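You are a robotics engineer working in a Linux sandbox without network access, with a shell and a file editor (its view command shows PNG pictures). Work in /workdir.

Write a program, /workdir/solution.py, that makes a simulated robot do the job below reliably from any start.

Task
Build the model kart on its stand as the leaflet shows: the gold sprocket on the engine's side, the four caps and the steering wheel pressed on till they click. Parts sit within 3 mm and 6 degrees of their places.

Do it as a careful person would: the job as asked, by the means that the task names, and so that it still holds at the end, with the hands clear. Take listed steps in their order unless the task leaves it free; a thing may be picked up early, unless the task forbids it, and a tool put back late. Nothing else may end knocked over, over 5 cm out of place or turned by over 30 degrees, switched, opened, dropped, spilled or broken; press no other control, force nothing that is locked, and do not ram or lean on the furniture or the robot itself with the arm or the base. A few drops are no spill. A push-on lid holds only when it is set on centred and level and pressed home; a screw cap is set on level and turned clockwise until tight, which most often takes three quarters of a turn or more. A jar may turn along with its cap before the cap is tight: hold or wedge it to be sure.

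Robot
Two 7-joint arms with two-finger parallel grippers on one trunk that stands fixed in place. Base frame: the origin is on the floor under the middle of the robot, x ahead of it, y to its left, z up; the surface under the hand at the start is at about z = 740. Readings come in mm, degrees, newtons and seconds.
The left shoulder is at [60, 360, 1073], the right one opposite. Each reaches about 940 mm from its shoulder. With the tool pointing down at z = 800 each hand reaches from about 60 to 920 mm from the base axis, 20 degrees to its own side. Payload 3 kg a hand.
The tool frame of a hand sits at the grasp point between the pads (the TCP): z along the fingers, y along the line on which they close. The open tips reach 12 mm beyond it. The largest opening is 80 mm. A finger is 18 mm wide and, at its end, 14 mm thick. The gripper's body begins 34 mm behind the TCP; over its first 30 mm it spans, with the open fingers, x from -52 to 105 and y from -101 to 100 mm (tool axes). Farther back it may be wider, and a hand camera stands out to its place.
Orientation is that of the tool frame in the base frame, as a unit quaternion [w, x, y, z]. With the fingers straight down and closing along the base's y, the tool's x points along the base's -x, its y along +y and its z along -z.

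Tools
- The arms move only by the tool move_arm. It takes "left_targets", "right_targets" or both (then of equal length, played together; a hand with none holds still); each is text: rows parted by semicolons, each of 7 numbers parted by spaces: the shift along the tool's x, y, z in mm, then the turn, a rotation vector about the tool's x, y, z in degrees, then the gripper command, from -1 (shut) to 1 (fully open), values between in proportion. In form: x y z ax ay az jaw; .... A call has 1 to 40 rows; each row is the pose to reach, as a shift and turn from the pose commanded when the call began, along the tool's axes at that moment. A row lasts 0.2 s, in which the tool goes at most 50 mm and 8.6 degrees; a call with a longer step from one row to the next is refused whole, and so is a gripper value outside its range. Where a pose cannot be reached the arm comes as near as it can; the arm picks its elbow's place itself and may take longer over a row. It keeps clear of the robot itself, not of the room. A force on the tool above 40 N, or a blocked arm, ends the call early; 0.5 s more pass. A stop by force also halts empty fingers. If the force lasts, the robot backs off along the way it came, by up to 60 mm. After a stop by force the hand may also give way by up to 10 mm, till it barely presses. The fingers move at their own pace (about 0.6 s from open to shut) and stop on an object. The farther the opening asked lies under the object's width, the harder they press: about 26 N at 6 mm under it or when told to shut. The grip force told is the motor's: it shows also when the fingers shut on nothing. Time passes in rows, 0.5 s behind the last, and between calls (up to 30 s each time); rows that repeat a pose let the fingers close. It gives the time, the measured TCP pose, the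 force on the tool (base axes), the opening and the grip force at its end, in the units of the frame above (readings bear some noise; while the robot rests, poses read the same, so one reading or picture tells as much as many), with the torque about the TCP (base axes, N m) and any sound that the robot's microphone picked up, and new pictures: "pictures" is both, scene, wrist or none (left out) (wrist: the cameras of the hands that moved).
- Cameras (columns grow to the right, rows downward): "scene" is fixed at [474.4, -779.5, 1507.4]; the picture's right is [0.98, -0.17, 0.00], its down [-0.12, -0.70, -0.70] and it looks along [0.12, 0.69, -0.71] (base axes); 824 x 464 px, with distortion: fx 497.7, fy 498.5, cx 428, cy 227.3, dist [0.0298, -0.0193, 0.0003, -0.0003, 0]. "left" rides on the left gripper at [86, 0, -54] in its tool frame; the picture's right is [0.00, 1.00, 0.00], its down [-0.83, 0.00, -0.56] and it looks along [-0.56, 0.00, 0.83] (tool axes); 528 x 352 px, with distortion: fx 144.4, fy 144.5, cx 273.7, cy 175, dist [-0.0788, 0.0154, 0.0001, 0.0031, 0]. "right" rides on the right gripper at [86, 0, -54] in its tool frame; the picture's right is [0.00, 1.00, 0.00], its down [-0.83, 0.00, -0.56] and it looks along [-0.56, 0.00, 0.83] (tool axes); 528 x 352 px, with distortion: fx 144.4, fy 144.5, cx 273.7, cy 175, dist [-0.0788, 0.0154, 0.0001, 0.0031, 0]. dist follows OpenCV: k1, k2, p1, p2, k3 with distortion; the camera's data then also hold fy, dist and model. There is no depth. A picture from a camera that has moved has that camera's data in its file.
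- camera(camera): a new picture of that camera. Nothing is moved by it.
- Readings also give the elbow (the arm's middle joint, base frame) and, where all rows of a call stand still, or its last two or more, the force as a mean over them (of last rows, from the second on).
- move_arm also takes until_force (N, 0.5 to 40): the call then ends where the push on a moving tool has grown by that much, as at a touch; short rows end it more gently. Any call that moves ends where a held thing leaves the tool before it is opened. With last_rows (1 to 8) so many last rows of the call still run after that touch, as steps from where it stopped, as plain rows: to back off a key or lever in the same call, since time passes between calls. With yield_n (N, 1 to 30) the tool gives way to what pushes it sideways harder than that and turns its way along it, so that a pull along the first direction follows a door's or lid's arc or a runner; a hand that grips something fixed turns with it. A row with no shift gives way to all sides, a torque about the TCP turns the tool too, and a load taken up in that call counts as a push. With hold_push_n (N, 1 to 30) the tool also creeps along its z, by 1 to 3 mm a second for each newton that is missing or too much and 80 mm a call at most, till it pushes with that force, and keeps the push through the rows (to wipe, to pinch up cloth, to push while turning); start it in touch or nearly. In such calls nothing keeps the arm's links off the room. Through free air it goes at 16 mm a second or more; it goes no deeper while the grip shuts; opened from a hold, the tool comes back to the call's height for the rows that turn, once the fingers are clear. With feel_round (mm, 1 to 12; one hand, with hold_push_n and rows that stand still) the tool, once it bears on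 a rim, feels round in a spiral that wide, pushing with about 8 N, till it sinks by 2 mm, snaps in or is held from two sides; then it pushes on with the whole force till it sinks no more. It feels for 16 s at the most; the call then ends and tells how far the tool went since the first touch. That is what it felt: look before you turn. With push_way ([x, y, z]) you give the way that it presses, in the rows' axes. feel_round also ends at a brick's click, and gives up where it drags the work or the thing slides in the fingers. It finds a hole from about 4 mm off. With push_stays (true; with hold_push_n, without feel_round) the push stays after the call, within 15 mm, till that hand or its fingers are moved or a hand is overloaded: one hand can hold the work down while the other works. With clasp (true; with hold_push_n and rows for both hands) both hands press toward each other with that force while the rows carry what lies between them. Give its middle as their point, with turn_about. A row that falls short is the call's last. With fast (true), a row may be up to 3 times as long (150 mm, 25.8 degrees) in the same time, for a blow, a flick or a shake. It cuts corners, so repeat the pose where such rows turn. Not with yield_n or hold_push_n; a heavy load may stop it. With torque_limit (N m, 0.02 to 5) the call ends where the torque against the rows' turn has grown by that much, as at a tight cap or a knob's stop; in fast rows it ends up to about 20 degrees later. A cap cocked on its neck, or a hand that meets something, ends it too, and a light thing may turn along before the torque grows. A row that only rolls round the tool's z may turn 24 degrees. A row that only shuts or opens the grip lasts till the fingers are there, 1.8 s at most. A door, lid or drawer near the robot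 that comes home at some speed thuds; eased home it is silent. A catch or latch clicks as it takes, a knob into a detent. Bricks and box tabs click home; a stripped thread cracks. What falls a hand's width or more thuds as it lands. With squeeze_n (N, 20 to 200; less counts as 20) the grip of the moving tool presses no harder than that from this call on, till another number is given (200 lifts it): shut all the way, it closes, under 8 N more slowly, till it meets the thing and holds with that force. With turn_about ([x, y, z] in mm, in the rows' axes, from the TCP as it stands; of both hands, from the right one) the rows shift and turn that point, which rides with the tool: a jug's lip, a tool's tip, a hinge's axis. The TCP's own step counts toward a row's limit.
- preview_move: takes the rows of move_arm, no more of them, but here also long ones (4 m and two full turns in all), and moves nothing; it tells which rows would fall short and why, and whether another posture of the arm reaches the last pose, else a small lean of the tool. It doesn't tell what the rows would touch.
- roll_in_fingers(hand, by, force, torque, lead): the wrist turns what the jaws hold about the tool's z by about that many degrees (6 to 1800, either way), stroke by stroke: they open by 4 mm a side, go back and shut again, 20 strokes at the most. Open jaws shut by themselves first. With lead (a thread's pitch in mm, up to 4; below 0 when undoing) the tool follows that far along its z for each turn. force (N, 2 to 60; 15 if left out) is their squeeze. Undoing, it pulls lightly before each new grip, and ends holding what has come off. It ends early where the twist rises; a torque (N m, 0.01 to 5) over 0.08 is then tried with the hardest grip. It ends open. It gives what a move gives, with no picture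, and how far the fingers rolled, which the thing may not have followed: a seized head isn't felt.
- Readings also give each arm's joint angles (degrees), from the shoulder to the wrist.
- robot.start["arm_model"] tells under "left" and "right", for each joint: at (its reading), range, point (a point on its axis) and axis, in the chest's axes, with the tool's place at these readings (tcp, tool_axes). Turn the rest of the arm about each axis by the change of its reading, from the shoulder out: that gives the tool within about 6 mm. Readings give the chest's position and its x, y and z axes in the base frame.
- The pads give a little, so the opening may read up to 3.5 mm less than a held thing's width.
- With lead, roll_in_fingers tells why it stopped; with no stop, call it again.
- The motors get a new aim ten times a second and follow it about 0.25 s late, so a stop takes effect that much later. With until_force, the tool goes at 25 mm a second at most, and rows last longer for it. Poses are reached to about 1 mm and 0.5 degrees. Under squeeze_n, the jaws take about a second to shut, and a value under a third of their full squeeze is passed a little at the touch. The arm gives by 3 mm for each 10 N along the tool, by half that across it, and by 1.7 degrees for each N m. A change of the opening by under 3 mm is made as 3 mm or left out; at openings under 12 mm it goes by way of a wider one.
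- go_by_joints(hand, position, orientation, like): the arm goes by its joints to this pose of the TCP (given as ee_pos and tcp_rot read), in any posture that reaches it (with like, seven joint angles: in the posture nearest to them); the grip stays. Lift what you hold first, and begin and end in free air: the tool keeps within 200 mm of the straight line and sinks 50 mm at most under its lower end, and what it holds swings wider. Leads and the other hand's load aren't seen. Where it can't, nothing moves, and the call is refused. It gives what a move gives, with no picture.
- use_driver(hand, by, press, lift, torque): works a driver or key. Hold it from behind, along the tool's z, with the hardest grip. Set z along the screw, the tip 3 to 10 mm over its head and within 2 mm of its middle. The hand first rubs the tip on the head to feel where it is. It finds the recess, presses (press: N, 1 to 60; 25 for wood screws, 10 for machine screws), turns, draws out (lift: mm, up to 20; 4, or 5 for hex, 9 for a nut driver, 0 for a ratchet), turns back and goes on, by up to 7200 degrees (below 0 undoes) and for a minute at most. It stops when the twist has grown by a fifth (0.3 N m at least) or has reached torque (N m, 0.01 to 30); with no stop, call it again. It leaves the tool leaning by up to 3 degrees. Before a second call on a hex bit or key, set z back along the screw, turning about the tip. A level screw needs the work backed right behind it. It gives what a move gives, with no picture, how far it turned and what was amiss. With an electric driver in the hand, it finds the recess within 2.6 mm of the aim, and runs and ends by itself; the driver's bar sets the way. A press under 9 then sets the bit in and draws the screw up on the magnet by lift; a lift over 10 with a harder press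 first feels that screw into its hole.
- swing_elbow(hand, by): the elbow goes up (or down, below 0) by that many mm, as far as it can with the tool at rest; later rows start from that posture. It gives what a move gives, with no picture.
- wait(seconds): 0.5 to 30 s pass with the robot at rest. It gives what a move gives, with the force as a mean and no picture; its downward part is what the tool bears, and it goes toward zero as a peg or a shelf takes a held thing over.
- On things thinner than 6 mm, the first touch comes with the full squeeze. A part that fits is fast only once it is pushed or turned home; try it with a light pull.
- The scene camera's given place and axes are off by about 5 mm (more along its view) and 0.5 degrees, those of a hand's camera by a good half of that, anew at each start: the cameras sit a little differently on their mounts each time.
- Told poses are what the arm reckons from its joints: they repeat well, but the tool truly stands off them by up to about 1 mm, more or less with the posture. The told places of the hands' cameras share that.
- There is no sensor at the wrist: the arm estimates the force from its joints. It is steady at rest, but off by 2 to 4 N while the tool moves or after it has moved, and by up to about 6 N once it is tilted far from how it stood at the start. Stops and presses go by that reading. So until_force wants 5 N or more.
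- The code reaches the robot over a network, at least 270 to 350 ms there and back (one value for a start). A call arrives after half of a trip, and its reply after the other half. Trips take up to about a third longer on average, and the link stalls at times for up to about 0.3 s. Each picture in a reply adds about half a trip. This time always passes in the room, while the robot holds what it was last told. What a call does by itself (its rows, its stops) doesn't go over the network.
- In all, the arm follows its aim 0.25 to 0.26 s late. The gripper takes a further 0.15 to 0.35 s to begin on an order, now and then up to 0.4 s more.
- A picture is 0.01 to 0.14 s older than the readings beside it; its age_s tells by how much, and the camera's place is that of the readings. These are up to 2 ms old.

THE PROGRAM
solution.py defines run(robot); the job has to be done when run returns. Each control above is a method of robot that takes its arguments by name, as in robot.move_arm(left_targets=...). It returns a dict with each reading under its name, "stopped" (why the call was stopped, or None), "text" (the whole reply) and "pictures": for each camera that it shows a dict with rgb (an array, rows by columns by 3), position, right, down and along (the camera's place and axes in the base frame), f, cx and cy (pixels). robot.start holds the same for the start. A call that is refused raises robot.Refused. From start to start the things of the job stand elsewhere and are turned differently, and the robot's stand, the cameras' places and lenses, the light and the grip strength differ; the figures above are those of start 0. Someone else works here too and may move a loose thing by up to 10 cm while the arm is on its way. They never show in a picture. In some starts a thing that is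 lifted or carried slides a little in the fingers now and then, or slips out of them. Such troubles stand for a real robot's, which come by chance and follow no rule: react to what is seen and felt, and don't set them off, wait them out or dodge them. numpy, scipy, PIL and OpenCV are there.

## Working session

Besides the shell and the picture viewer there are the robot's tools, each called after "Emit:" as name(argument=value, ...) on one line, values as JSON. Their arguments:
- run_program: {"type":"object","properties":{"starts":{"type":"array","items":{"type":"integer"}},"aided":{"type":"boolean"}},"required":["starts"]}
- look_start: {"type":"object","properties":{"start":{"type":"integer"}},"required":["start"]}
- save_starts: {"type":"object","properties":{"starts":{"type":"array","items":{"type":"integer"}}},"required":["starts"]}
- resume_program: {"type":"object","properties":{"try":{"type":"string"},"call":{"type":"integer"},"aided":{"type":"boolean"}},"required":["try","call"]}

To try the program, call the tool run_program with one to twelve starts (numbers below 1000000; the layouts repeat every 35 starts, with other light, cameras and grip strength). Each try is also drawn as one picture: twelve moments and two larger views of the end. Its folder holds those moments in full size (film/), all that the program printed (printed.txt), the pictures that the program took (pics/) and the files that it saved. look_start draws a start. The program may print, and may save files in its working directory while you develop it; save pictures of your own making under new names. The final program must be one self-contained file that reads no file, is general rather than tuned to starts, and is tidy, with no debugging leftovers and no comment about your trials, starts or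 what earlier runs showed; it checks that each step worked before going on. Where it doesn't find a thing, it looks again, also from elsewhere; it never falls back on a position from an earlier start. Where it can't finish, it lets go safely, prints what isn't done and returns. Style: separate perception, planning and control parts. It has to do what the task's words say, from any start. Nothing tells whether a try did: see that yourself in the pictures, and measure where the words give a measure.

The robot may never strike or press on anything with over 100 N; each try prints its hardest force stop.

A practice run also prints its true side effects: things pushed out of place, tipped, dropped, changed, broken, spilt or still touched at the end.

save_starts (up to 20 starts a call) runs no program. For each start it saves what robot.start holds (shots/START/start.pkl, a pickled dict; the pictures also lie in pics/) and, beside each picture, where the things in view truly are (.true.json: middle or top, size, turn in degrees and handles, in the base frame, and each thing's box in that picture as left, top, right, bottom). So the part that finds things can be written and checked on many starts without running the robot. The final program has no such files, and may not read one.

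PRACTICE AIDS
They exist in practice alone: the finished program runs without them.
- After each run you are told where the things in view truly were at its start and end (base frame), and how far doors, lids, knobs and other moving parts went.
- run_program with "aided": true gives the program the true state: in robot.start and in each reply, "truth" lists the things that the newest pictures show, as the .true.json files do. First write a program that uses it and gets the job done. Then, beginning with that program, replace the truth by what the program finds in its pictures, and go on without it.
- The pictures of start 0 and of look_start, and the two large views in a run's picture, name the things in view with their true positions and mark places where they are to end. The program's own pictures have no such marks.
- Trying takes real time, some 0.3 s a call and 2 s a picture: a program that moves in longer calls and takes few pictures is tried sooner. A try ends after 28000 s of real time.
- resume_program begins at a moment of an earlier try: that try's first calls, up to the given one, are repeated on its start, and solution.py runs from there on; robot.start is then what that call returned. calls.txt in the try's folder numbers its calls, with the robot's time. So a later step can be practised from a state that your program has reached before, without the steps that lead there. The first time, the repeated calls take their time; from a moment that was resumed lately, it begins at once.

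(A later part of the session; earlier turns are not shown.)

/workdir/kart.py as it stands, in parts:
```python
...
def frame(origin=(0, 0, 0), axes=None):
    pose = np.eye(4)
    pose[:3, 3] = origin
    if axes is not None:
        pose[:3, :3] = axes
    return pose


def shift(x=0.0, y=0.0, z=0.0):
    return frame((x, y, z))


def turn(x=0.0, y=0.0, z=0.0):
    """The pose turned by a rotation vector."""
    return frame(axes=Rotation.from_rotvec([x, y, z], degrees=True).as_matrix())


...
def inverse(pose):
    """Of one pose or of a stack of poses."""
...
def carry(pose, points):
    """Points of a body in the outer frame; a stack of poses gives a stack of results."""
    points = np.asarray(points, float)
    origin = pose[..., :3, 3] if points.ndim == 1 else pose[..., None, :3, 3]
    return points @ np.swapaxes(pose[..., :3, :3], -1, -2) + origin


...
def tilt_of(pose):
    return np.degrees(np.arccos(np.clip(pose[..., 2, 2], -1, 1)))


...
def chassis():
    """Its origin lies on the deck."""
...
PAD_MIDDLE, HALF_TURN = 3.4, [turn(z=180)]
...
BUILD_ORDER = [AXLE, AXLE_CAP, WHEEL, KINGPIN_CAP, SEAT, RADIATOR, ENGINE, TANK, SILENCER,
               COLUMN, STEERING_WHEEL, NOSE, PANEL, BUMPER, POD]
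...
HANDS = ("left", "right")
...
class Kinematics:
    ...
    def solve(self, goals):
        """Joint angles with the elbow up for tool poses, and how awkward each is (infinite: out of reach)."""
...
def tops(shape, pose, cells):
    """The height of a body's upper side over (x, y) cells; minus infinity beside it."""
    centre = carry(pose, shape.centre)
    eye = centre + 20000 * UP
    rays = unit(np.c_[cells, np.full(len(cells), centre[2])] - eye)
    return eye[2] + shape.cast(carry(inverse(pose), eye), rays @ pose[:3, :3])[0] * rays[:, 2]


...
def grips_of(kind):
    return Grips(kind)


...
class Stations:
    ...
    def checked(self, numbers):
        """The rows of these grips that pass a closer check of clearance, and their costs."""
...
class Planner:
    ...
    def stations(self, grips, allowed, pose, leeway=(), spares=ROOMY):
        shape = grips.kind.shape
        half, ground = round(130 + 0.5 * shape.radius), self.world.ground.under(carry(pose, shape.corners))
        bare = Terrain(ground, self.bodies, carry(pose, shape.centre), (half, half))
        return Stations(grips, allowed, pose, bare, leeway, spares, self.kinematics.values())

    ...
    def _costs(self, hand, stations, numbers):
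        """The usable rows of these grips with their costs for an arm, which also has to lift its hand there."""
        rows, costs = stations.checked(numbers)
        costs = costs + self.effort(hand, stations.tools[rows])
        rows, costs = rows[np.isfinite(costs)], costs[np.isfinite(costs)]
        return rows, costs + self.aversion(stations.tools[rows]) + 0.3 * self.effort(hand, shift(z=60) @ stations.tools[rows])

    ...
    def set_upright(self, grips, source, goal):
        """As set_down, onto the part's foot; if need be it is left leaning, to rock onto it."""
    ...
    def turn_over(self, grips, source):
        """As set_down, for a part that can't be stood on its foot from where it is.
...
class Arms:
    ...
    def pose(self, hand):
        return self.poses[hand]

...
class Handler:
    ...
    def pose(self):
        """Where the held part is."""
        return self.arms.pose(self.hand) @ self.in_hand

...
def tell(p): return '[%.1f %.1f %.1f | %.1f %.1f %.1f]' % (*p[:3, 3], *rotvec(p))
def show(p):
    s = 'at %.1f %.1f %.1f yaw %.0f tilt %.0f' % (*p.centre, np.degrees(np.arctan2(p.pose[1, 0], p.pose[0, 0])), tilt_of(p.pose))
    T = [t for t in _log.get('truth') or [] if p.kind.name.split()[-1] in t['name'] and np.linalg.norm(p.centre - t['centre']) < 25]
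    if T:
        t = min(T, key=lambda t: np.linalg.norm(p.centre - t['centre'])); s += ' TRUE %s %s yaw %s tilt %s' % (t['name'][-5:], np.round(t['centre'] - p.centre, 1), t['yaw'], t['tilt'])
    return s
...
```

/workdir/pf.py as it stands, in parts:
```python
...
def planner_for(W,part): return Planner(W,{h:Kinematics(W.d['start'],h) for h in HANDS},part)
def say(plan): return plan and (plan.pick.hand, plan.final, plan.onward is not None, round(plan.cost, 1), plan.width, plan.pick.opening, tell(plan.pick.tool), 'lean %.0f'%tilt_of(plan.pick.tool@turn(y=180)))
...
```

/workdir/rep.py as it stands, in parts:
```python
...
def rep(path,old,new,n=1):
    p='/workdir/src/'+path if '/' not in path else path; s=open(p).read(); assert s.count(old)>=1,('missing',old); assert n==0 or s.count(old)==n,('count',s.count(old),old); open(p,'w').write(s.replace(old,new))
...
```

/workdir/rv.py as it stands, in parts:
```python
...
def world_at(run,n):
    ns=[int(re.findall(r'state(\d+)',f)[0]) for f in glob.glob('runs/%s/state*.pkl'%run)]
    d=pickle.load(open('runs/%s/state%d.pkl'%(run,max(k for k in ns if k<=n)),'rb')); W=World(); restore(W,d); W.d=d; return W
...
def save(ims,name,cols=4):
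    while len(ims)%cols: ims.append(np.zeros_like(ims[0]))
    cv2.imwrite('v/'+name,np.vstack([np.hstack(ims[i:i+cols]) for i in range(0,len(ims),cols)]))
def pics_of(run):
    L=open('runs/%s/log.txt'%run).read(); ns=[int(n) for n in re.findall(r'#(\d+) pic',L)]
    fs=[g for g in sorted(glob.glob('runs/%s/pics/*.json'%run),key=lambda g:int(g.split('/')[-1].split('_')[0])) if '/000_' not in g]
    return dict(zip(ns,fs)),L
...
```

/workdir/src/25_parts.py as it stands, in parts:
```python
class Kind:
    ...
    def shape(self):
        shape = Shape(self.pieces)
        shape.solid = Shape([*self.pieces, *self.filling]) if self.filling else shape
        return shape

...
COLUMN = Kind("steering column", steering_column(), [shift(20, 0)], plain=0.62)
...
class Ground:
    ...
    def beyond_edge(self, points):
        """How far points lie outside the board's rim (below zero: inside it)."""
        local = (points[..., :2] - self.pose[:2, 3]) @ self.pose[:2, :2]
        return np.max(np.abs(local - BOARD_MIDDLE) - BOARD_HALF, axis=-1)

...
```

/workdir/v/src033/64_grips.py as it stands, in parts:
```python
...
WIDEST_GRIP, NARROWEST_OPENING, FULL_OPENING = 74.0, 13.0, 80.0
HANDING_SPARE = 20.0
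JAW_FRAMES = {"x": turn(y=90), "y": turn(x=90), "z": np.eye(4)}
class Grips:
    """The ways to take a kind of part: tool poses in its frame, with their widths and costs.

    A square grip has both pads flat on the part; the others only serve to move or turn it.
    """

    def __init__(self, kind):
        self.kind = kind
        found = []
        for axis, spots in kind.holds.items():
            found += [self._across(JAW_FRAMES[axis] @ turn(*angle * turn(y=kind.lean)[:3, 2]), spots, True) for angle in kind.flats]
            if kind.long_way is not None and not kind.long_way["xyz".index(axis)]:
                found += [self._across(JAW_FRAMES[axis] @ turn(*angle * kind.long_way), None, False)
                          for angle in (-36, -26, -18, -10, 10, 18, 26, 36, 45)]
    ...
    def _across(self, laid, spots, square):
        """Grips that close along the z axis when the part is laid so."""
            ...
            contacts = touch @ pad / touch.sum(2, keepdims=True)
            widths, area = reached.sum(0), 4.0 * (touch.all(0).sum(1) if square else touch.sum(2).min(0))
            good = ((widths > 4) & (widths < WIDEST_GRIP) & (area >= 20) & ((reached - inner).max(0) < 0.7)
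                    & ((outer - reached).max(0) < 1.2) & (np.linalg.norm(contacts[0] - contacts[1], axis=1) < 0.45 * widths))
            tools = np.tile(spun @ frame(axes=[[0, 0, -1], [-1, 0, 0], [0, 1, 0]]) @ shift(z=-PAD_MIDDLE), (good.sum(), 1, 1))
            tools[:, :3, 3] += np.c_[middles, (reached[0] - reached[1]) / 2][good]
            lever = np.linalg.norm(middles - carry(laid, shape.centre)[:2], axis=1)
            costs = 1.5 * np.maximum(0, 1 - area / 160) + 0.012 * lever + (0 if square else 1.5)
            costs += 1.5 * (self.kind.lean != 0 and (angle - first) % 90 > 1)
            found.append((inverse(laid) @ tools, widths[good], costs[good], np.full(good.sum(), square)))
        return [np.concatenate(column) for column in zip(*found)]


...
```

```bash
cd /workdir && cat src/85_scout.py src/50_world.py
```

```text
# ======================================================================================
# Control: looking
# ======================================================================================

class Trouble(Exception):
    """The job can't go on."""


class Scout:
    """Takes the cameras to where they are needed and keeps the world up to date."""

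    def __init__(self, pilot):
        self.pilot, self.arms, self.world = pilot, pilot.arms, pilot.world

    def view(self, hand):
        return View(self.world.cameras[hand], *self.arms.shoot(hand))

    def _sweep(self, middle):
        shots = {}
        for hand in HANDS:
            self.arms.asked[hand] = FULL_OPENING
            tools = survey_tools(self.arms.kinematics[hand], hand, middle)
            shots[hand] = [self.arms.shoot(hand) for tool in tools if self.pilot.go(hand, tool)]
        return shots

    def first_survey(self):
        """Finds the chassis, the leaflet and the parts."""
        pictures = list(self.arms.robot.start["pictures"].values())
        for attempt in range(3):
            middle = mat_middle(pictures)
            if middle is not None:
                shots = self._sweep(middle)
                self.arms.align()
                views = self.world.set_up(shots, middle, self.arms.mounts)
                if views is not None:
                    self.arms.follow_cameras(self.world.cameras)
                    self.world.take_stock(views)
                    return
                pictures = [picture for taken in shots.values() for picture, _ in taken]
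            else:
                for hand in HANDS:
                    self.pilot.go(hand, shift(500, (150 + 150 * attempt) * SIDE[hand], 1150) @ DOWN)
                    pictures.append(self.arms.shoot(hand)[0])
        raise Trouble("the chassis wasn't found")

    def survey(self, offset=(0, 0, 0)):
        """Looks at the whole table anew."""
        shots = self._sweep(self.world.chassis[:3, 3] + offset)
        self.world.loose = []
        self.world.take_stock([View(self.world.cameras[hand], *shot) for hand in HANDS for shot in shots[hand]])

    def look_at(self, point, **wishes):
        """Two close views of a point."""
        hand, tools = close_tools(self.pilot.planner(), point, **wishes)
        if hand is not None:
            self.arms.asked[hand] = FULL_OPENING
            tools.sort(key=lambda tool: gap_between(tool, self.arms.pose(hand))[0])
        return [self.view(hand) for tool in tools if self.pilot.go(hand, tool)]

    def examine(self, part, liked=None):
        """Looks closely at a loose part and notes how it lies; gives the views, or None if it isn't where they look.

        liked: the stop at which it will likely be taken.
        """
        world, views = self.world, []
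        for _ in range(2):
            views += self.look_at(part.centre, liked=liked, unlike=part.seen_from, away=70 if part.score else 110)
            part.seen_from = views[-1].tool if views else None
            found = world.search(part, views, 30)
            if found is None or found.score < GOOD_SCORE:
                rivals = [found, world.search(part, views, 130), world.search_on_top(part, views, 100)]
                found = max(filter(None, rivals), key=lambda rival: rival.score, default=None)
            note("examine", part.kind.name, found and (round(found.score, 2), np.round(part.kind.gap(found.pose, part.pose), 1), show(found)))  #dev
            if found is None or np.linalg.norm(found.centre - part.centre) > 25:
                views = []
            if found is not None:
                as_before = part.score > SURE_SCORE and part.upright
                part.pose, part.score = found.pose, found.score
                if views and as_before and found.score > GOOD_SCORE and found.upright:
                    break
        if found is None:
            world.loose.remove(part)
        return views or None

    def check_kart(self):
        """Looks the kart over; a part that is no longer at its place counts as loose again. Tells whether all are."""
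        world, views, count = self.world, [], len(self.world.fitted)
        for ahead in (70, -70):
            views += self.look_at(carry(world.chassis, [ahead, 0, 25]), unlike=views[-1].tool if views else None, away=90)
        chassis = world.follow_chassis(views) if views else None
        for kind, place in world.removable() if views else ():
            if found := self.doubt(kind, chassis @ place, views, place):
                world.take_off(place, found)
        return len(world.fitted) == count

    def doubt(self, kind, goal, views, entry):
        """How a part lies if neither these views nor closer ones show it at its goal; else None.

        entry: the sighting or place under which the world knows the part.
        """
        found = self.world.inspect(kind, goal, views, entry)
        if not found.is_at(goal) and (views := self.look_at(carry(goal, kind.shape.centre))):
            found = self.world.inspect(kind, goal, views, entry)
        return None if found.is_at(goal) else found


# ======================================================================================
# Perception: what lies where
# ======================================================================================

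SURE_SCORE, GOOD_SCORE = 0.7, 1.05


def find_leaflet(gallery, ground):
    """The pose of the leaflet behind the board, or None."""
    face = [(0.51 * z, y, z) for z in (8, 25, 45) for y in np.linspace(-203, 203, 9)]
    beside = [(-8, y, 0) for y in np.linspace(-200, 200, 9)] + [(0.51 * z, y, z) for z in (8, 25, 45) for y in (-220, 220)]
    signs = np.r_[np.ones(len(face)) / len(face), -np.ones(len(beside)) / len(beside)]
    best = np.array([*ground.pose[:2, 3] + [BOARD_HALF[1] + 70, 0], 0.0])
    for reach, counts in (((70, 360, 12), (15, 37, 7)), ((10, 20, 4), (9, 9, 9))):
        tried = best + list(itertools.product(*map(np.linspace, -np.array(reach), reach, counts)))
        poses = turns_about(np.outer(tried[:, 2], UP), shifts=np.c_[tried[:, :2], np.full(len(tried), ground.table)])
        points = carry(poses, face + beside).reshape(-1, 3)
        scores = gallery.votes_at(points, gallery.nearest(points, 3), PAPER).reshape(len(poses), -1) @ signs
        best = tried[np.argmax(scores)]
    return poses[np.argmax(scores)] if scores.max() > 0.3 else None


def place_in_hand(kind, in_hand, view):
    """Two sightings of a held part: about where it was gripped, and the best one if it has slid or pivoted since."""
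    tool = view.tool
    pose, pad = tool @ in_hand, carry(tool, PAD_MIDDLE * UP)
    across = unit(np.cross(tool[:3, 1], UP))
    axes = np.c_[across, tool[:3, 1], np.cross(across, tool[:3, 1])]
    moves = np.array(list(itertools.product(range(-12, 13, 2), [0], range(-30, 5, 2), range(-18, 19, 6))), float)
    slid = turns_about(np.outer(moves[:, 3], axes[:, 1]), pad, moves[:, :3] @ axes.T) @ pose
    scores = Gallery([view]).likeness(looks_of(kind), slid, np.zeros((len(slid), 1), int)) - 0.003 * np.abs(moves).sum(1)
    found = [sighting_near(kind, Prior(start, (0.6, 0.3, 1.2, 0.7, 3, 0.7), axes), [view], point=carry(inverse(start), pad))
             for start in (pose, shift(z=-4) @ pose, *distinct(kind, slid, scores, 5, 4, 8),
                           *kind.back_to_front(pose, kind.shape.centre))]
    gaps = np.array([gap_between(one.pose, pose, carry(inverse(pose), pad)) for one in found[1:]])
    far = [one for one, gap in zip(found[1:], gaps) if gap[0] > 3 or gap[1] > 7]
    near = max((one for one in found if one not in far), key=lambda one: one.score + 0.07 * (one is found[0]))
    return near, max([near, *(one for one in far if one.centre[2] < near.centre[2] + 1)], key=lambda one: one.score)


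class World:
    """The chassis, the things round it, and the parts that are still loose or already fitted."""

    def __init__(self):
        self.cameras = {}
        self.chassis = self.ground = self.leaflet = None
        self.loose, self.fitted = [], []

    def bodies(self, *without):
        """All that is known to be there, but for some loose parts or the parts at some places."""
        fixed = [(CHASSIS.shape, self.chassis), (HOLDERS, self.ground.pose)]
        fixed += [(LEAFLET.shape, self.leaflet)] if self.leaflet is not None else []
        left_out = set(map(id, without))
        return (fixed + [(kind.shape, self.chassis @ place) for kind, place in self.fitted if id(place) not in left_out]
                + [part.body for part in self.loose if id(part) not in left_out])

    def gallery(self, views, without=None, see_through=False):
        return Gallery(views, [body for body in self.bodies(without) if body[0] not in (HOLDERS, LEAFLET.shape)], see_through)

    def set_up(self, shots, middle, mounts):
        """Calibrates the cameras and finds the chassis and the leaflet; gives the views, or None."""
        views = {}
        for hand, taken in shots.items():
            self.cameras[hand] = camera = Camera([picture for picture, _ in taken], mounts[hand])
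            views[hand] = [View(camera, picture, opening) for picture, opening in taken]
            calibrate(views[hand])
        every = [view for group in views.values() for view in group]
        level = Ground(shift(*middle + DECK_OVER_MAT * UP))
        cells = ground_cells(level, middle[:2], (150, 150), 6)
        found = Search(Gallery(every), level, CHASSIS, upright=True).best(cells)
        if found is None or found.score < SURE_SCORE:
            return None
        for group in views.values():
            calibrate(group, found.pose)
        self.chassis = reconcile(views.values(), found.pose)
        self.ground = Ground(self.chassis)
        self.leaflet = find_leaflet(Gallery(every), self.ground)
        return every

    def missing(self, kind):
        return sum(other is kind for other, _ in self.open_places()) - sum(part.kind is kind for part in self.loose)

    def take_stock(self, views):
        """Looks all over the table, and then on the kart, for the parts that are not accounted for."""
        gallery = self.gallery(views)
        cells = ground_cells(self.ground, self.ground.pose[:2, 3], (330, 640))
        for kind in SEARCH_ORDER:
            for _ in range(self.missing(kind)):
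                found = Search(gallery, self.ground, kind).best(cells)
                if found is not None and found.score > SURE_SCORE:
                    self.loose.append(found)
                    gallery.claim(*found.body)
        for kind in SEARCH_ORDER:
            if self.missing(kind):
                found = self.search_on_top(Sighting(kind, self.chassis, 0), nearest_views(views, self.chassis, 10), 150)
                self.loose += [] if found is None else [found]

    def search(self, part, views, reach):
        """Looks for a loose part round the spot where it was last seen; None if it isn't there."""
        if not views:
            return None
        centre = part.kind.shape.centre
        flips = turns_about([angle * axis for axis in np.eye(3) for angle in (90, 180, 270)], centre)
        cells = ground_cells(self.ground, part.centre[:2], (reach + 0.5 * part.kind.shape.radius,) * 2, 3.0)
        found = Search(self.gallery(views, part), self.ground, part.kind).best(cells, [part.pose, *(part.pose @ flips)])
        return found if found is not None and found.score > SURE_SCORE else None

    def confirm(self, part, pose, views, last):
        """The part's pose with the help of one more view; None if that shows it no longer there."""
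        shape = part.kind.shape
        others = nearby(self.bodies(part), part.centre, shape.radius + 80)
        alone = Fit(shape, Prior(pose, (1, 1, 1, 2, 2, 2)), [last], others)
        flat = abs(pose[2, :3] @ looks_of(part.kind).rests[:, 2, :3].T).max() > 0.9999
        spread = (1, 1, 0.5, 0.2, 0.2, 2) if flat else (1, 1, 1, 2, 2, 2)
        fit = Fit(shape, Prior(pose, spread), [*views, last], others, (2, 1.5), most=300)
        note("confirm", tell(inverse(pose) @ alone.pose), round(alone.agreement, 2), tell(inverse(pose) @ fit.pose), round(fit.agreement, 2), show(Sighting(part.kind, fit.pose, 0)))  #dev
        return fit.pose if alone.agreement > 0.5 * fit.agreement and gap_between(alone.pose, pose, shape.centre)[0] < 3 else None

    def follow_chassis(self, views, others=()):
        """The chassis as these views show it; if it has moved, so has all that lies on its board."""
        others = [*others, *((kind.shape, self.chassis @ place) for kind, place in self.fitted)]
        fit = Fit(CHASSIS.shape, Prior(self.chassis, (2, 2, 0.8, 0.25, 0.25, 0.6)), views, others, (6, 4, 2.5, 1.5), most=1200)
        note("chassis", tell(inverse(self.chassis) @ fit.pose), round(fit.agreement, 2), round(fit.length))  #dev
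        if gap_between(fit.pose, self.chassis)[0] > 2.5 and fit.agreement > 0.4:
            slid = shift(z=self.chassis[2, 3] - fit.pose[2, 3]) @ Ground(fit.pose).pose @ inverse(Ground(self.chassis).pose)
            for part in self.loose:
                if self.ground.beyond_edge(part.centre) < 0:
                    part.pose = slid @ part.pose
            self.chassis = slid @ self.chassis
            self.ground = Ground(self.chassis)
        return fit.pose

    def open_places(self):
        """The kinds and places that are still to be filled, in their order."""
        return [(kind, place) for kind in BUILD_ORDER for place in kind.places
                if not any(place is taken for _, taken in self.fitted)]

    def search_on_top(self, part, views, reach):
        """Looks for a part that may lie on the kart or on other things."""
        if not views:
            return None
        terrain = Terrain(self.ground, self.bodies(part), part.centre, (reach + 120,) * 2, 2.0, (0,))
        cells = ground_cells(terrain, part.centre[:2], (reach + 0.5 * part.kind.shape.radius,) * 2, 3.0)
        found = Search(self.gallery(views, part, True), terrain, part.kind).best(cells, [part.pose])
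        return found if found is not None and found.score > SURE_SCORE else None

    def fallen(self, kind, pose):
        """A guess at how a part lies that fell from a pose."""
        corners = carry(pose, kind.shape.corners)
        return Sighting(kind, shift(z=-self.ground.clearance(corners).min()) @ pose, 0)

    def inspect(self, kind, goal, views, without):
        """How a part sits that was left at its goal: on its pegs, hanging on top of one or both, or back to front."""
        others = nearby(self.bodies(without), goal[:3, 3], kind.shape.radius + 80)
        cocked = turns_about(np.vstack([np.eye(3)[:2], -np.eye(3)[:2]]) * 220 / (kind.shape.radius - 5), goal[:3, 3], 4 * UP)
        starts = [goal, shift(z=kind.depth) @ goal, *(cocked @ goal if kind.shape.radius > 20 else ()),
                  *kind.back_to_front(goal, np.zeros(3))]
        sightings = [sighting_near(kind, Prior(start, (0.7, 0.7, 2, 4, 4, 3)), views, others, np.zeros(3)) for start in starts]
        found = max(sightings, key=lambda one: one.score + 0.07 * (one is sightings[0]))
        note("inspect", kind.name, len(views), tell(inverse(goal) @ found.pose), round(found.score, 2), found.is_at(goal), show(found))  #dev
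        return found

    def ready_places(self):
        """The open places that wait for no other part."""
        waiting = self.open_places()
        return [(kind, place) for kind, place in waiting if not any(other is kind.sits_on for other, _ in waiting)]

    def removable(self):
        """The kinds and places of the fitted parts that nothing holds down."""
        return [(kind, place) for kind, place in self.fitted
                if not kind.clicks and not any(other.sits_on is kind for other, _ in self.fitted)]

    def take_off(self, place, found):
        """Notes that the part which was fitted at a place is loose again."""
        self.fitted = [(kind, taken) for kind, taken in self.fitted if taken is not place]
        self.loose.append(found)
```

```bash
cd /workdir && export OMP_NUM_THREADS=1 OPENBLAS_NUM_THREADS=1 && sed -n 1,92p src/25_parts.py; grep -n "steering column" runs/037_start188/log.txt | tail -12 | cut -c1-200; ls runs/037_start188/state*
```

```text
class Kind:
    """A kind of part: its shape, its places on the chassis and the turns that leave it the same.

    holds: for each axis along which the jaws may close, the spots for the pads' middle (None: anywhere).
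    makeshifts: further grips, as (tool pose, width), that only serve to move the part.
    depth: how far above its place it begins to go on. sits_on: the kind that has to be there before it.
    raised: how high its holder lifts it. lean: the turn about y from which it is best taken.
    flats: the turns about that leaning axis which bring flat sides between the pads.
    lookalike: a turn that leaves it looking nearly the same. holes: the mouths that tell it from its lookalike.
    filling: further pieces for the fingers to keep out of. plain: the score that it has at least where it sits.
    """

    def __init__(self, name, pieces, places, symmetries=(), holds=None, makeshifts=(), clicks=False, depth=7.3,
                 sits_on=None, raised=0.0, lean=0.0, flats=(0,), lookalike=None, holes=(), filling=(), plain=0.35):
        self.name, self.pieces, self.places = name, pieces, places
        self.symmetries = np.array([np.eye(4), *symmetries])
        self.holds, self.makeshifts = holds or dict.fromkeys("xyz"), makeshifts
        self.clicks, self.depth, self.sits_on = clicks, depth, sits_on
        self.raised, self.lean, self.flats, self.filling = raised, lean, flats, filling
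        self.lookalike, self.holes, self.plain = lookalike, holes, plain

    def shape(self):
        shape = Shape(self.pieces)
        shape.solid = Shape([*self.pieces, *self.filling]) if self.filling else shape
        return shape

    def nearest_twin(self, pose, other):
        """Among the poses that look like this one, the one that is turned least from the other."""
        twins = pose @ self.symmetries
        return twins[np.argmax(np.einsum("nij,ij->n", twins[:, :3, :3], other[:3, :3]))]

    def gap(self, pose, other):
        return gap_between(self.nearest_twin(pose, other), other, self.shape.centre)

    def back_to_front(self, pose, point):
        """The pose turned half round about the part's upright axis through a point of it; none if that looks the same."""
        turned = pose @ turns_about([180 * UP], point)
        return turned if self.gap(turned[0], pose)[1] > 90 else []

    def long_way(self):
        """The axis of a part that is too long to be gripped by its ends and has a foot; else None."""
        size = self.shape.high - self.shape.low
        return np.eye(3)[np.argmax(size)] if size.max() > 80 and len(self.symmetries) <= 2 else None

    def as_gripped(self, in_hand, opening):
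        """The part's pose in a hand, or its lookalike if the opening of the fingers speaks for that."""
        poses = [in_hand] if self.lookalike is None or self.holes else [in_hand, in_hand @ self.lookalike]
        widths = [np.ptp(carry(pose, self.shape.corners)[:, 1]) for pose in poses]
        return poses[np.argmin(np.abs(np.array(widths) - opening - 0.6))]


def all_round(frames, spots, width):
    """Grips from all sides that close along the y axis of each frame, with the pads' middle at each spot."""
    return [(laid @ shift(*spot) @ turn(y=lean) @ shift(z=-PAD_MIDDLE), width)
            for laid in frames for spot in spots for lean in range(0, 360, 10)]


PAD_MIDDLE, HALF_TURN = 3.4, [turn(z=180)]
AXLE = Kind("rear axle", rear_axle(), [shift(-81, 0, 13)], [turn(y=angle) for angle in range(3, 360, 3)],
            depth=12.5, holds={"x": [(0, 0, 0)]}, makeshifts=[(shift(0, y, 17.5) @ turn(y=180), 28.4) for y in (-80.3, 80.3)])
AXLE_CAP = Kind("axle cap", axle_cap(), [shift(-81, 46, 17.2), shift(-81, -46, 17.2)], HALF_TURN,
                clicks=True, sits_on=AXLE)
WHEEL = Kind("front wheel", front_wheel(), [shift(80, 48, 3.9), shift(80, -48, 3.9) @ turn(z=180)],
             [shift(z=14) @ turn(y=180)], depth=21, plain=0.7,
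             lookalike=shift(z=7) @ turn(y=90) @ shift(z=-7), holes=[shift(z=14), turn(y=180)],
             holds={"x": [(0, 0, z) for z in (2, 5, 7, 9, 12)] + [(0, 24.3, 7)], "y": None, "z": [(0, 0, 7), (0, 24.3, 7)]})
KINGPIN_CAP = Kind("kingpin cap", kingpin_cap(), [shift(80, 48, 18), shift(80, -48, 18)],
                   [turn(z=angle) for angle in range(3, 360, 3)], clicks=True, sits_on=WHEEL,
                   holds={"x": [(0, 0, z) for z in (0, 3, 6, 9, 10.5, 12)], "z": [(x, 0, 6) for x in (0, 3, 6)]},
                   makeshifts=all_round([np.eye(4)], [(x, 0, z) for x in (3.5, 6.5) for z in (0, 5, 10)] + [(0, 0, -3)], 15.0))
SEAT = Kind("seat", seat(), [shift(-31, 0)], filling=seat_sides(), plain=0.7,
            makeshifts=[(shift(-33.5, y, 55.8) @ turn(y=-12.7) @ shift(z=-depth) @ turn(x=lean + 180) @ turn(z=90), 5.0)
                        for y in (-10, -5, 0, 5, 10) for depth in (-1, 1, 3) for lean in range(-70, 71, 7)])
RADIATOR = Kind("radiator", radiator(), [shift(-34, 41)], HALF_TURN)
ENGINE = Kind("engine", engine(), [shift(-40, -40)])
TANK = Kind("fuel tank", fuel_tank(), [shift(53, 0)], HALF_TURN, lookalike=turn(z=90))
SILENCER = Kind("silencer", silencer(), [shift(-110, 0)], HALF_TURN,
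                holds={"x": [(0, y, z) for y in (-21, 0, 21) for z in (23.7, 28.5)], "y": None, "z": None})
COLUMN = Kind("steering column", steering_column(), [shift(20, 0)], plain=0.62)
STEERING_WHEEL = Kind("steering wheel", steering_wheel(), [shift(16, 0, 45.5)], clicks=True, sits_on=COLUMN,
                      raised=10, holds={"y": [(-2.5, 0, 17.2)]}, lean=-27.8, flats=(-12, 12),
                      makeshifts=all_round([STEERING_FACE @ turn(z=angle) for angle in range(0, 180, 15)], [(0, 0, 0)], 42.3)
                      + all_round([np.eye(4), turn(z=90)], [(0, 0, z) for z in (-3, 0, 3)], 11.8))
NOSE = Kind("nose cone", nose_cone(), [shift(119, 0)], plain=0.7)
PANEL = Kind("number panel", number_panel(), [shift(88, 0)])
BUMPER = Kind("rear bumper", rear_bumper(), [shift(-134, 0)], HALF_TURN, plain=0.7)
POD = Kind("side pod", side_pod(), [shift(-3, 70), shift(-3, -70) @ turn(z=180)], plain=0.7)
BUILD_ORDER = [AXLE, AXLE_CAP, WHEEL, KINGPIN_CAP, SEAT, RADIATOR, ENGINE, TANK, SILENCER,
               COLUMN, STEERING_WHEEL, NOSE, PANEL, BUMPER, POD]
SEARCH_ORDER = [AXLE, BUMPER, NOSE, POD, PANEL, SEAT, ENGINE, TANK, WHEEL, STEERING_WHEEL,
893:examine steering column None
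998:examine steering column (1.43, array([0.7, 0.3]), 'at 856.0 -77.0 755.7 yaw 56 tilt 76 TRUE olumn [-0.   0.   1.3] yaw 56.0 tilt 76')
1005:examine steering column (1.27, array([0.2, 0.8]), 'at 856.0 -77.1 755.5 yaw 56 tilt 76 TRUE olumn [-0.   0.1  1.5] yaw 56.0 tilt 76')
1006:plan steering column None
1240:===== steering column
1248:examine steering column (1.41, array([0.3, 0.6]), 'at 856.2 -76.9 755.6 yaw 56 tilt 76 TRUE olumn [ 0.8 -0.1  1.4] yaw 56.0 tilt 76')
1255:examine steering column (1.25, array([0.4, 0.6]), 'at 856.0 -76.9 755.2 yaw 56 tilt 76 TRUE olumn [ 1.  -0.1  1.8] yaw 56.0 tilt 76')
1256:plan steering column None
1281:===== steering column
1289:examine steering column (1.41, array([0.6, 1.5]), 'at 855.9 -76.9 755.8 yaw 56 tilt 76 TRUE olumn [ 1.1 -0.1  1.2] yaw 56.0 tilt 76')
1296:examine steering column (1.25, array([0.3, 0.8]), 'at 855.9 -76.9 755.5 yaw 56 tilt 76 TRUE olumn [ 1.1 -0.1  1.5] yaw 56.0 tilt 76')
1297:plan steering column None
runs/037_start188/state114.pkl
runs/037_start188/state158.pkl
runs/037_start188/state198.pkl
runs/037_start188/state218.pkl
runs/037_start188/state243.pkl
runs/037_start188/state264.pkl
runs/037_start188/state285.pkl
runs/037_start188/state305.pkl
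runs/037_start188/state329.pkl
runs/037_start188/state350.pkl
runs/037_start188/state397.pkl
runs/037_start188/state582.pkl
runs/037_start188/state602.pkl
runs/037_start188/state623.pkl
runs/037_start188/state644.pkl
runs/037_start188/state66.pkl
runs/037_start188/state665.pkl
runs/037_start188/state89.pkl
```

```bash
cd /workdir && export OMP_NUM_THREADS=1 OPENBLAS_NUM_THREADS=1 && python - <<'E'
from pf import *
W=world_at('037_start188',665)
part=[p for p in W.loose if p.kind is COLUMN][0]
print(show(part), tell(W.leaflet), tell(W.ground.pose), W.ground.mat, W.ground.table, W.ground.beyond_edge(carry(part.pose,COLUMN.shape.corners)).round(0).min(), np.round(part.pose,2))
pl=planner_for(W,part); g=grips_of(COLUMN)
src=pl.stations(g,True,part.pose); print('stations',len(src.grips), np.isfinite(src.rough).sum())
for h in HANDS:
    rows,c=pl._costs(h,src,np.arange(len(g.tools))); print(h,len(rows))
print(len(src.checked(np.arange(len(g.tools)))[0]))
P,L=pics_of('037_start188')
ns=[n for n in P if 570<n<582 or n>665]; print(ns)
ims=[cv2.imread(P[n][:-4]+'png') for n in ns[-4:]]
save(ims,'a.png',2)
E
sed -n 103,134p src/25_parts.py; sed -n '/^def leaflet/,/^$/p' src/20_kit.py
```

```text
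at 856.0 -77.1 755.5 yaw 56 tilt 76 [956.7 -30.7 739.3 | 0.0 0.0 16.0] [694.2 -65.7 766.3 | 0.0 0.0 -89.9] 749.3348268624738 739.3348268624738 -28.0 [[ 5.5000e-01 -2.7000e-01 -7.9000e-01  8.7667e+02]
 [ 8.2000e-01  3.0000e-02  5.7000e-01 -9.1950e+01]
 [-1.3000e-01 -9.6000e-01  2.4000e-01  7.4909e+02]
 [ 0.0000e+00  0.0000e+00  0.0000e+00  1.0000e+00]]
stations 30 30
left 0
right 0
7
[573, 575, 577, 668, 670, 673, 675, 678, 680, 682, 684, 686, 688, 691, 693, 696, 698, 700, 702, 704, 706, 709, 711]
    """Both fingers as (shape, pose) bodies."""
    return [(FINGER, tool @ turn(z=angle) @ shift(y=opening / 2)) for angle in (0, 180)]


class Ground:
    """The table with the kit's board on it."""

    def __init__(self, chassis_pose):
        yaw = np.degrees(np.arctan2(chassis_pose[1, 0], chassis_pose[0, 0]))
        self.pose = shift(*chassis_pose[:3, 3]) @ turn(z=yaw)
        self.mat = chassis_pose[2, 3] - DECK_OVER_MAT
        self.table = self.mat - MAT_OVER_TABLE

    def beyond_edge(self, points):
        """How far points lie outside the board's rim (below zero: inside it)."""
        local = (points[..., :2] - self.pose[:2, 3]) @ self.pose[:2, :2]
        return np.max(np.abs(local - BOARD_MIDDLE) - BOARD_HALF, axis=-1)

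    def height(self, points):
        return np.where(self.beyond_edge(points) < 0, self.mat, self.table)

    def under(self, points):
        """The ground, lowered a little if that is needed for it to lie under the points."""
        ground, sunk = copy.copy(self), np.clip(-self.clearance(points).min(), 0, 4)
        ground.mat, ground.table = self.mat - sunk, self.table - sunk
        return ground

    def clearance(self, points):
        """Distance of points from the ground (below zero: sunk into it)."""
        return np.minimum(points[..., 2] - self.table, np.maximum(points[..., 2] - self.mat, self.beyond_edge(points)))


def leaflet():
    """Its origin lies under the middle of its front edge; it leans back along x."""
    return [prism(PAPER, "y", 210, [(0, 0), (4, 0), (138, 264), (134, 265)])]
```

View /workdir/v/a.png

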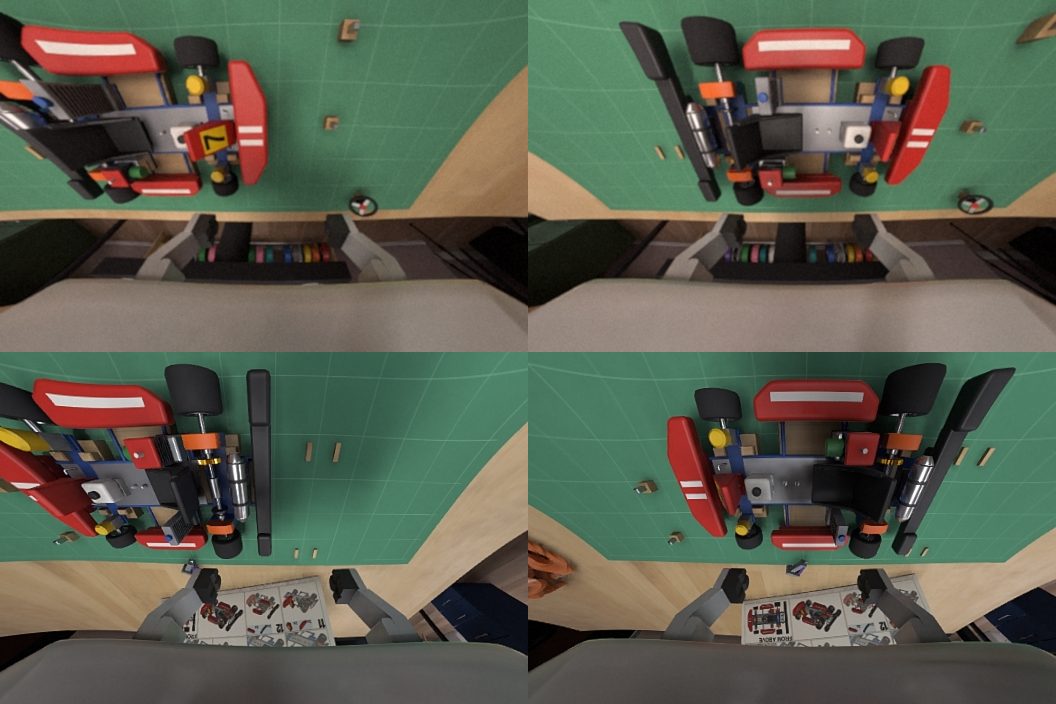

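```bash
cd /workdir && export OMP_NUM_THREADS=1 OPENBLAS_NUM_THREADS=1 && cat rep.py | head -30; python - <<'E'
from rv import *
import collections
kinds={k.name:k for k in BUILD_ORDER}
used=collections.defaultdict(list)
for f in glob.glob('runs/03[0-7]*/log.txt')+glob.glob('runs/02[89]*/log.txt'):
    for l in open(f):
        m=re.match(r'plan ([a-z ]+) \(.*\[([^\]]*)\][^\[]*$',l)
        if m:
            v=[float(x) for x in m.group(2).replace('|',' ').split()]
            used[m.group(1)].append(shift(*v[:3])@turn(*v[3:]))
ticks=np.arange(-10,11,1.0); pad=np.array(list(itertools.product(ticks,ticks))); ring=np.abs(pad).max(1)
for n,T in used.items():
    k=kinds[n]; out=[]
    for t in T:
        led=[]
        for s in (1,-1):
            laid=turn(x=90*s)@shift(z=-PAD_MIDDLE)@inverse(t)
            h=tops(k.shape,laid,pad).clip(-999)
            led.append(h[ring<=10].max()-h[ring<=7].max())
        out.append(max(led))
    out=np.array(out); print(n,len(out),[(out>x).sum() for x in (0.3,0.5,0.8,1.2)])
E
```

```text
"""rep(path, old, new): exact unique replace"""
def rep(path,old,new,n=1):
    p='/workdir/src/'+path if '/' not in path else path; s=open(p).read(); assert s.count(old)>=1,('missing',old); assert n==0 or s.count(old)==n,('count',s.count(old),old); open(p,'w').write(s.replace(old,new))
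import ast
def meth(path,cls,new):
    """replace or add methods of a class; new is indented by 4"""
    import textwrap
    p='/workdir/src/'+path; src=textwrap.dedent(new).strip('\n'); NL=src.split('\n')
    for f in ast.parse(src).body:
        s=open(p).read(); L=s.split('\n'); C=[c for c in ast.parse(s).body if getattr(c,'name','')==cls][0]
        st=min([f.lineno]+[d.lineno for d in f.decorator_list]); t=[('    '+l if l else l) for l in NL[st-1:f.end_lineno]]
        o=[g for g in C.body if getattr(g,'name',0)==f.name]
        if o: o=o[0]; L[min([o.lineno]+[d.lineno for d in o.decorator_list])-1:o.end_lineno]=t
        else: L[C.end_lineno:C.end_lineno]=['']+t
        open(p,'w').write('\n'.join(L))
def drop(path,name,cls=None):
    p='/workdir/src/'+path; s=open(p).read(); L=s.split('\n'); B=ast.parse(s).body
    if cls: B=[c for c in B if getattr(c,'name','')==cls][0].body
    o=[g for g in B if getattr(g,'name',0)==name][0]; del L[min([o.lineno]+[d.lineno for d in o.decorator_list])-(2 if cls else 3):o.end_lineno]; open(p,'w').write('\n'.join(L))
def fn(path,new):
    from setfn import setfn; setfn('/workdir/src/'+path,new.strip('\n'))
rear axle 79 [0, 0, 0, 0]
axle cap 178 [0, 0, 0, 0]
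front wheel 153 [0, 0, 0, 0]
kingpin cap 151 [0, 0, 0, 0]
seat 91 [4, 4, 0, 0]
radiator 88 [0, 0, 0, 0]
engine 78 [0, 0, 0, 0]
fuel tank 73 [0, 0, 0, 0]
silencer 80 [0, 0, 0, 0]
steering column 75 [4, 4, 0, 0]
steering wheel 72 [0, 0, 0, 0]
nose cone 87 [1, 1, 1, 1]
number panel 75 [0, 0, 0, 0]
rear bumper 115 [2, 2, 2, 0]
side pod 154 [4, 2, 2, 0]
```

```bash
cd /workdir && export OMP_NUM_THREADS=1 OPENBLAS_NUM_THREADS=1 && cp -r src v/src037 && python - <<'E'
from rep import *
rep('64_grips.py','''            costs += 1.5 * (self.kind.lean != 0 and (angle - first) % 90 > 1)
''','''            costs += 1.5 * (self.kind.lean != 0 and (angle - first) % 90 > 1) + LEDGE_COST * ((outer - inner).max(0) > 0.5)
''')
rep('64_grips.py','HANDING_SPARE = 20.0','HANDING_SPARE, LEDGE_COST = 20.0, 1.5')
rep('64_grips.py','''    A square grip has both pads flat on the part; the others only serve to move or turn it.
''','''    A square grip has both pads flat on the part; the others only serve to move or turn it.
    A ledge of the part at a pad's rim costs extra, since the part may stay hanging there when the jaws open.
''')
E
./build.sh; python - <<'E'
from pf import *
import time
W=world_at('037_start188',665)
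part=[p for p in W.loose if p.kind is COLUMN][0]
pl=planner_for(W,part); g=copy.copy(grips_of(COLUMN))
t=time.time()
found=[g._across(turn(x=90)@turn(z=yaw)@frame(axes=part.pose[:3,:3]) if False else turn(x=90)@turn(z=yaw)@(part.pose-np.c_[np.zeros((4,3)),[*part.pose[:3,3],0]]),None,False) for yaw in range(0,180,10)]
print([len(f[0]) for f in found],time.time()-t)
tools,g.widths,g.costs,g.square=(np.concatenate(c*2) for c in zip(*found)); tools[len(tools)//2:]=tools[len(tools)//2:]@turn(z=180); g.tools=tools
src=pl.stations(g,True,part.pose); print('stations',len(src.grips))
for h in HANDS:
    rows,c=pl._costs(h,src,np.arange(len(g.tools))); print(h,len(rows))
g0=grips_of(COLUMN); s0=pl.stations(g0,True,part.pose); r,c=s0.checked(np.arange(len(g0.tools)))
for i in r: print(tell(s0.tools[i]), round(tilt_of(s0.tools[i]@turn(y=180))), g0.widths[s0.grips[i]], [pl.kinematics[h].solve(s0.tools[i][None])[1] for h in HANDS])
print(say(pl.set_upright(g,src,W.chassis@COLUMN.places[0])), say(pl.turn_over(g,src)))
E
```

```text
[180, 532, 1360, 1840, 880, 60, 0, 0, 0, 0, 0, 0, 140, 116, 0, 16, 0, 0] 0.34243249893188477
stations 69
left 0
right 14
[854.9 -83.2 766.2 | -66.4 140.9 36.1] 33 52.501267641830054 [array([inf]), array([inf])]
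[853.0 -85.8 766.0 | -129.1 -58.0 -44.2] 47 52.50178626771958 [array([inf]), array([inf])]
[854.3 -83.7 765.6 | -129.1 -58.0 -44.2] 47 52.50178626771958 [array([inf]), array([inf])]
[855.7 -81.7 765.3 | -129.1 -58.0 -44.2] 47 52.501711366159725 [array([inf]), array([inf])]
[853.2 -85.6 766.2 | -133.4 -61.4 -36.1] 40 52.50119274026656 [array([inf]), array([inf])]
[854.6 -83.5 765.9 | -133.4 -61.4 -36.1] 40 52.50146737931573 [array([inf]), array([inf])]
[854.9 -83.2 766.2 | -137.4 -64.7 -27.7] 33 52.501267641830054 [array([inf]), array([inf])]
('right', False, False, 12.3, 27.519302689841425, 41.519302689841425, '[862.7 -85.1 766.1 | 170.2 -30.0 33.9]', 'lean 22') None
```

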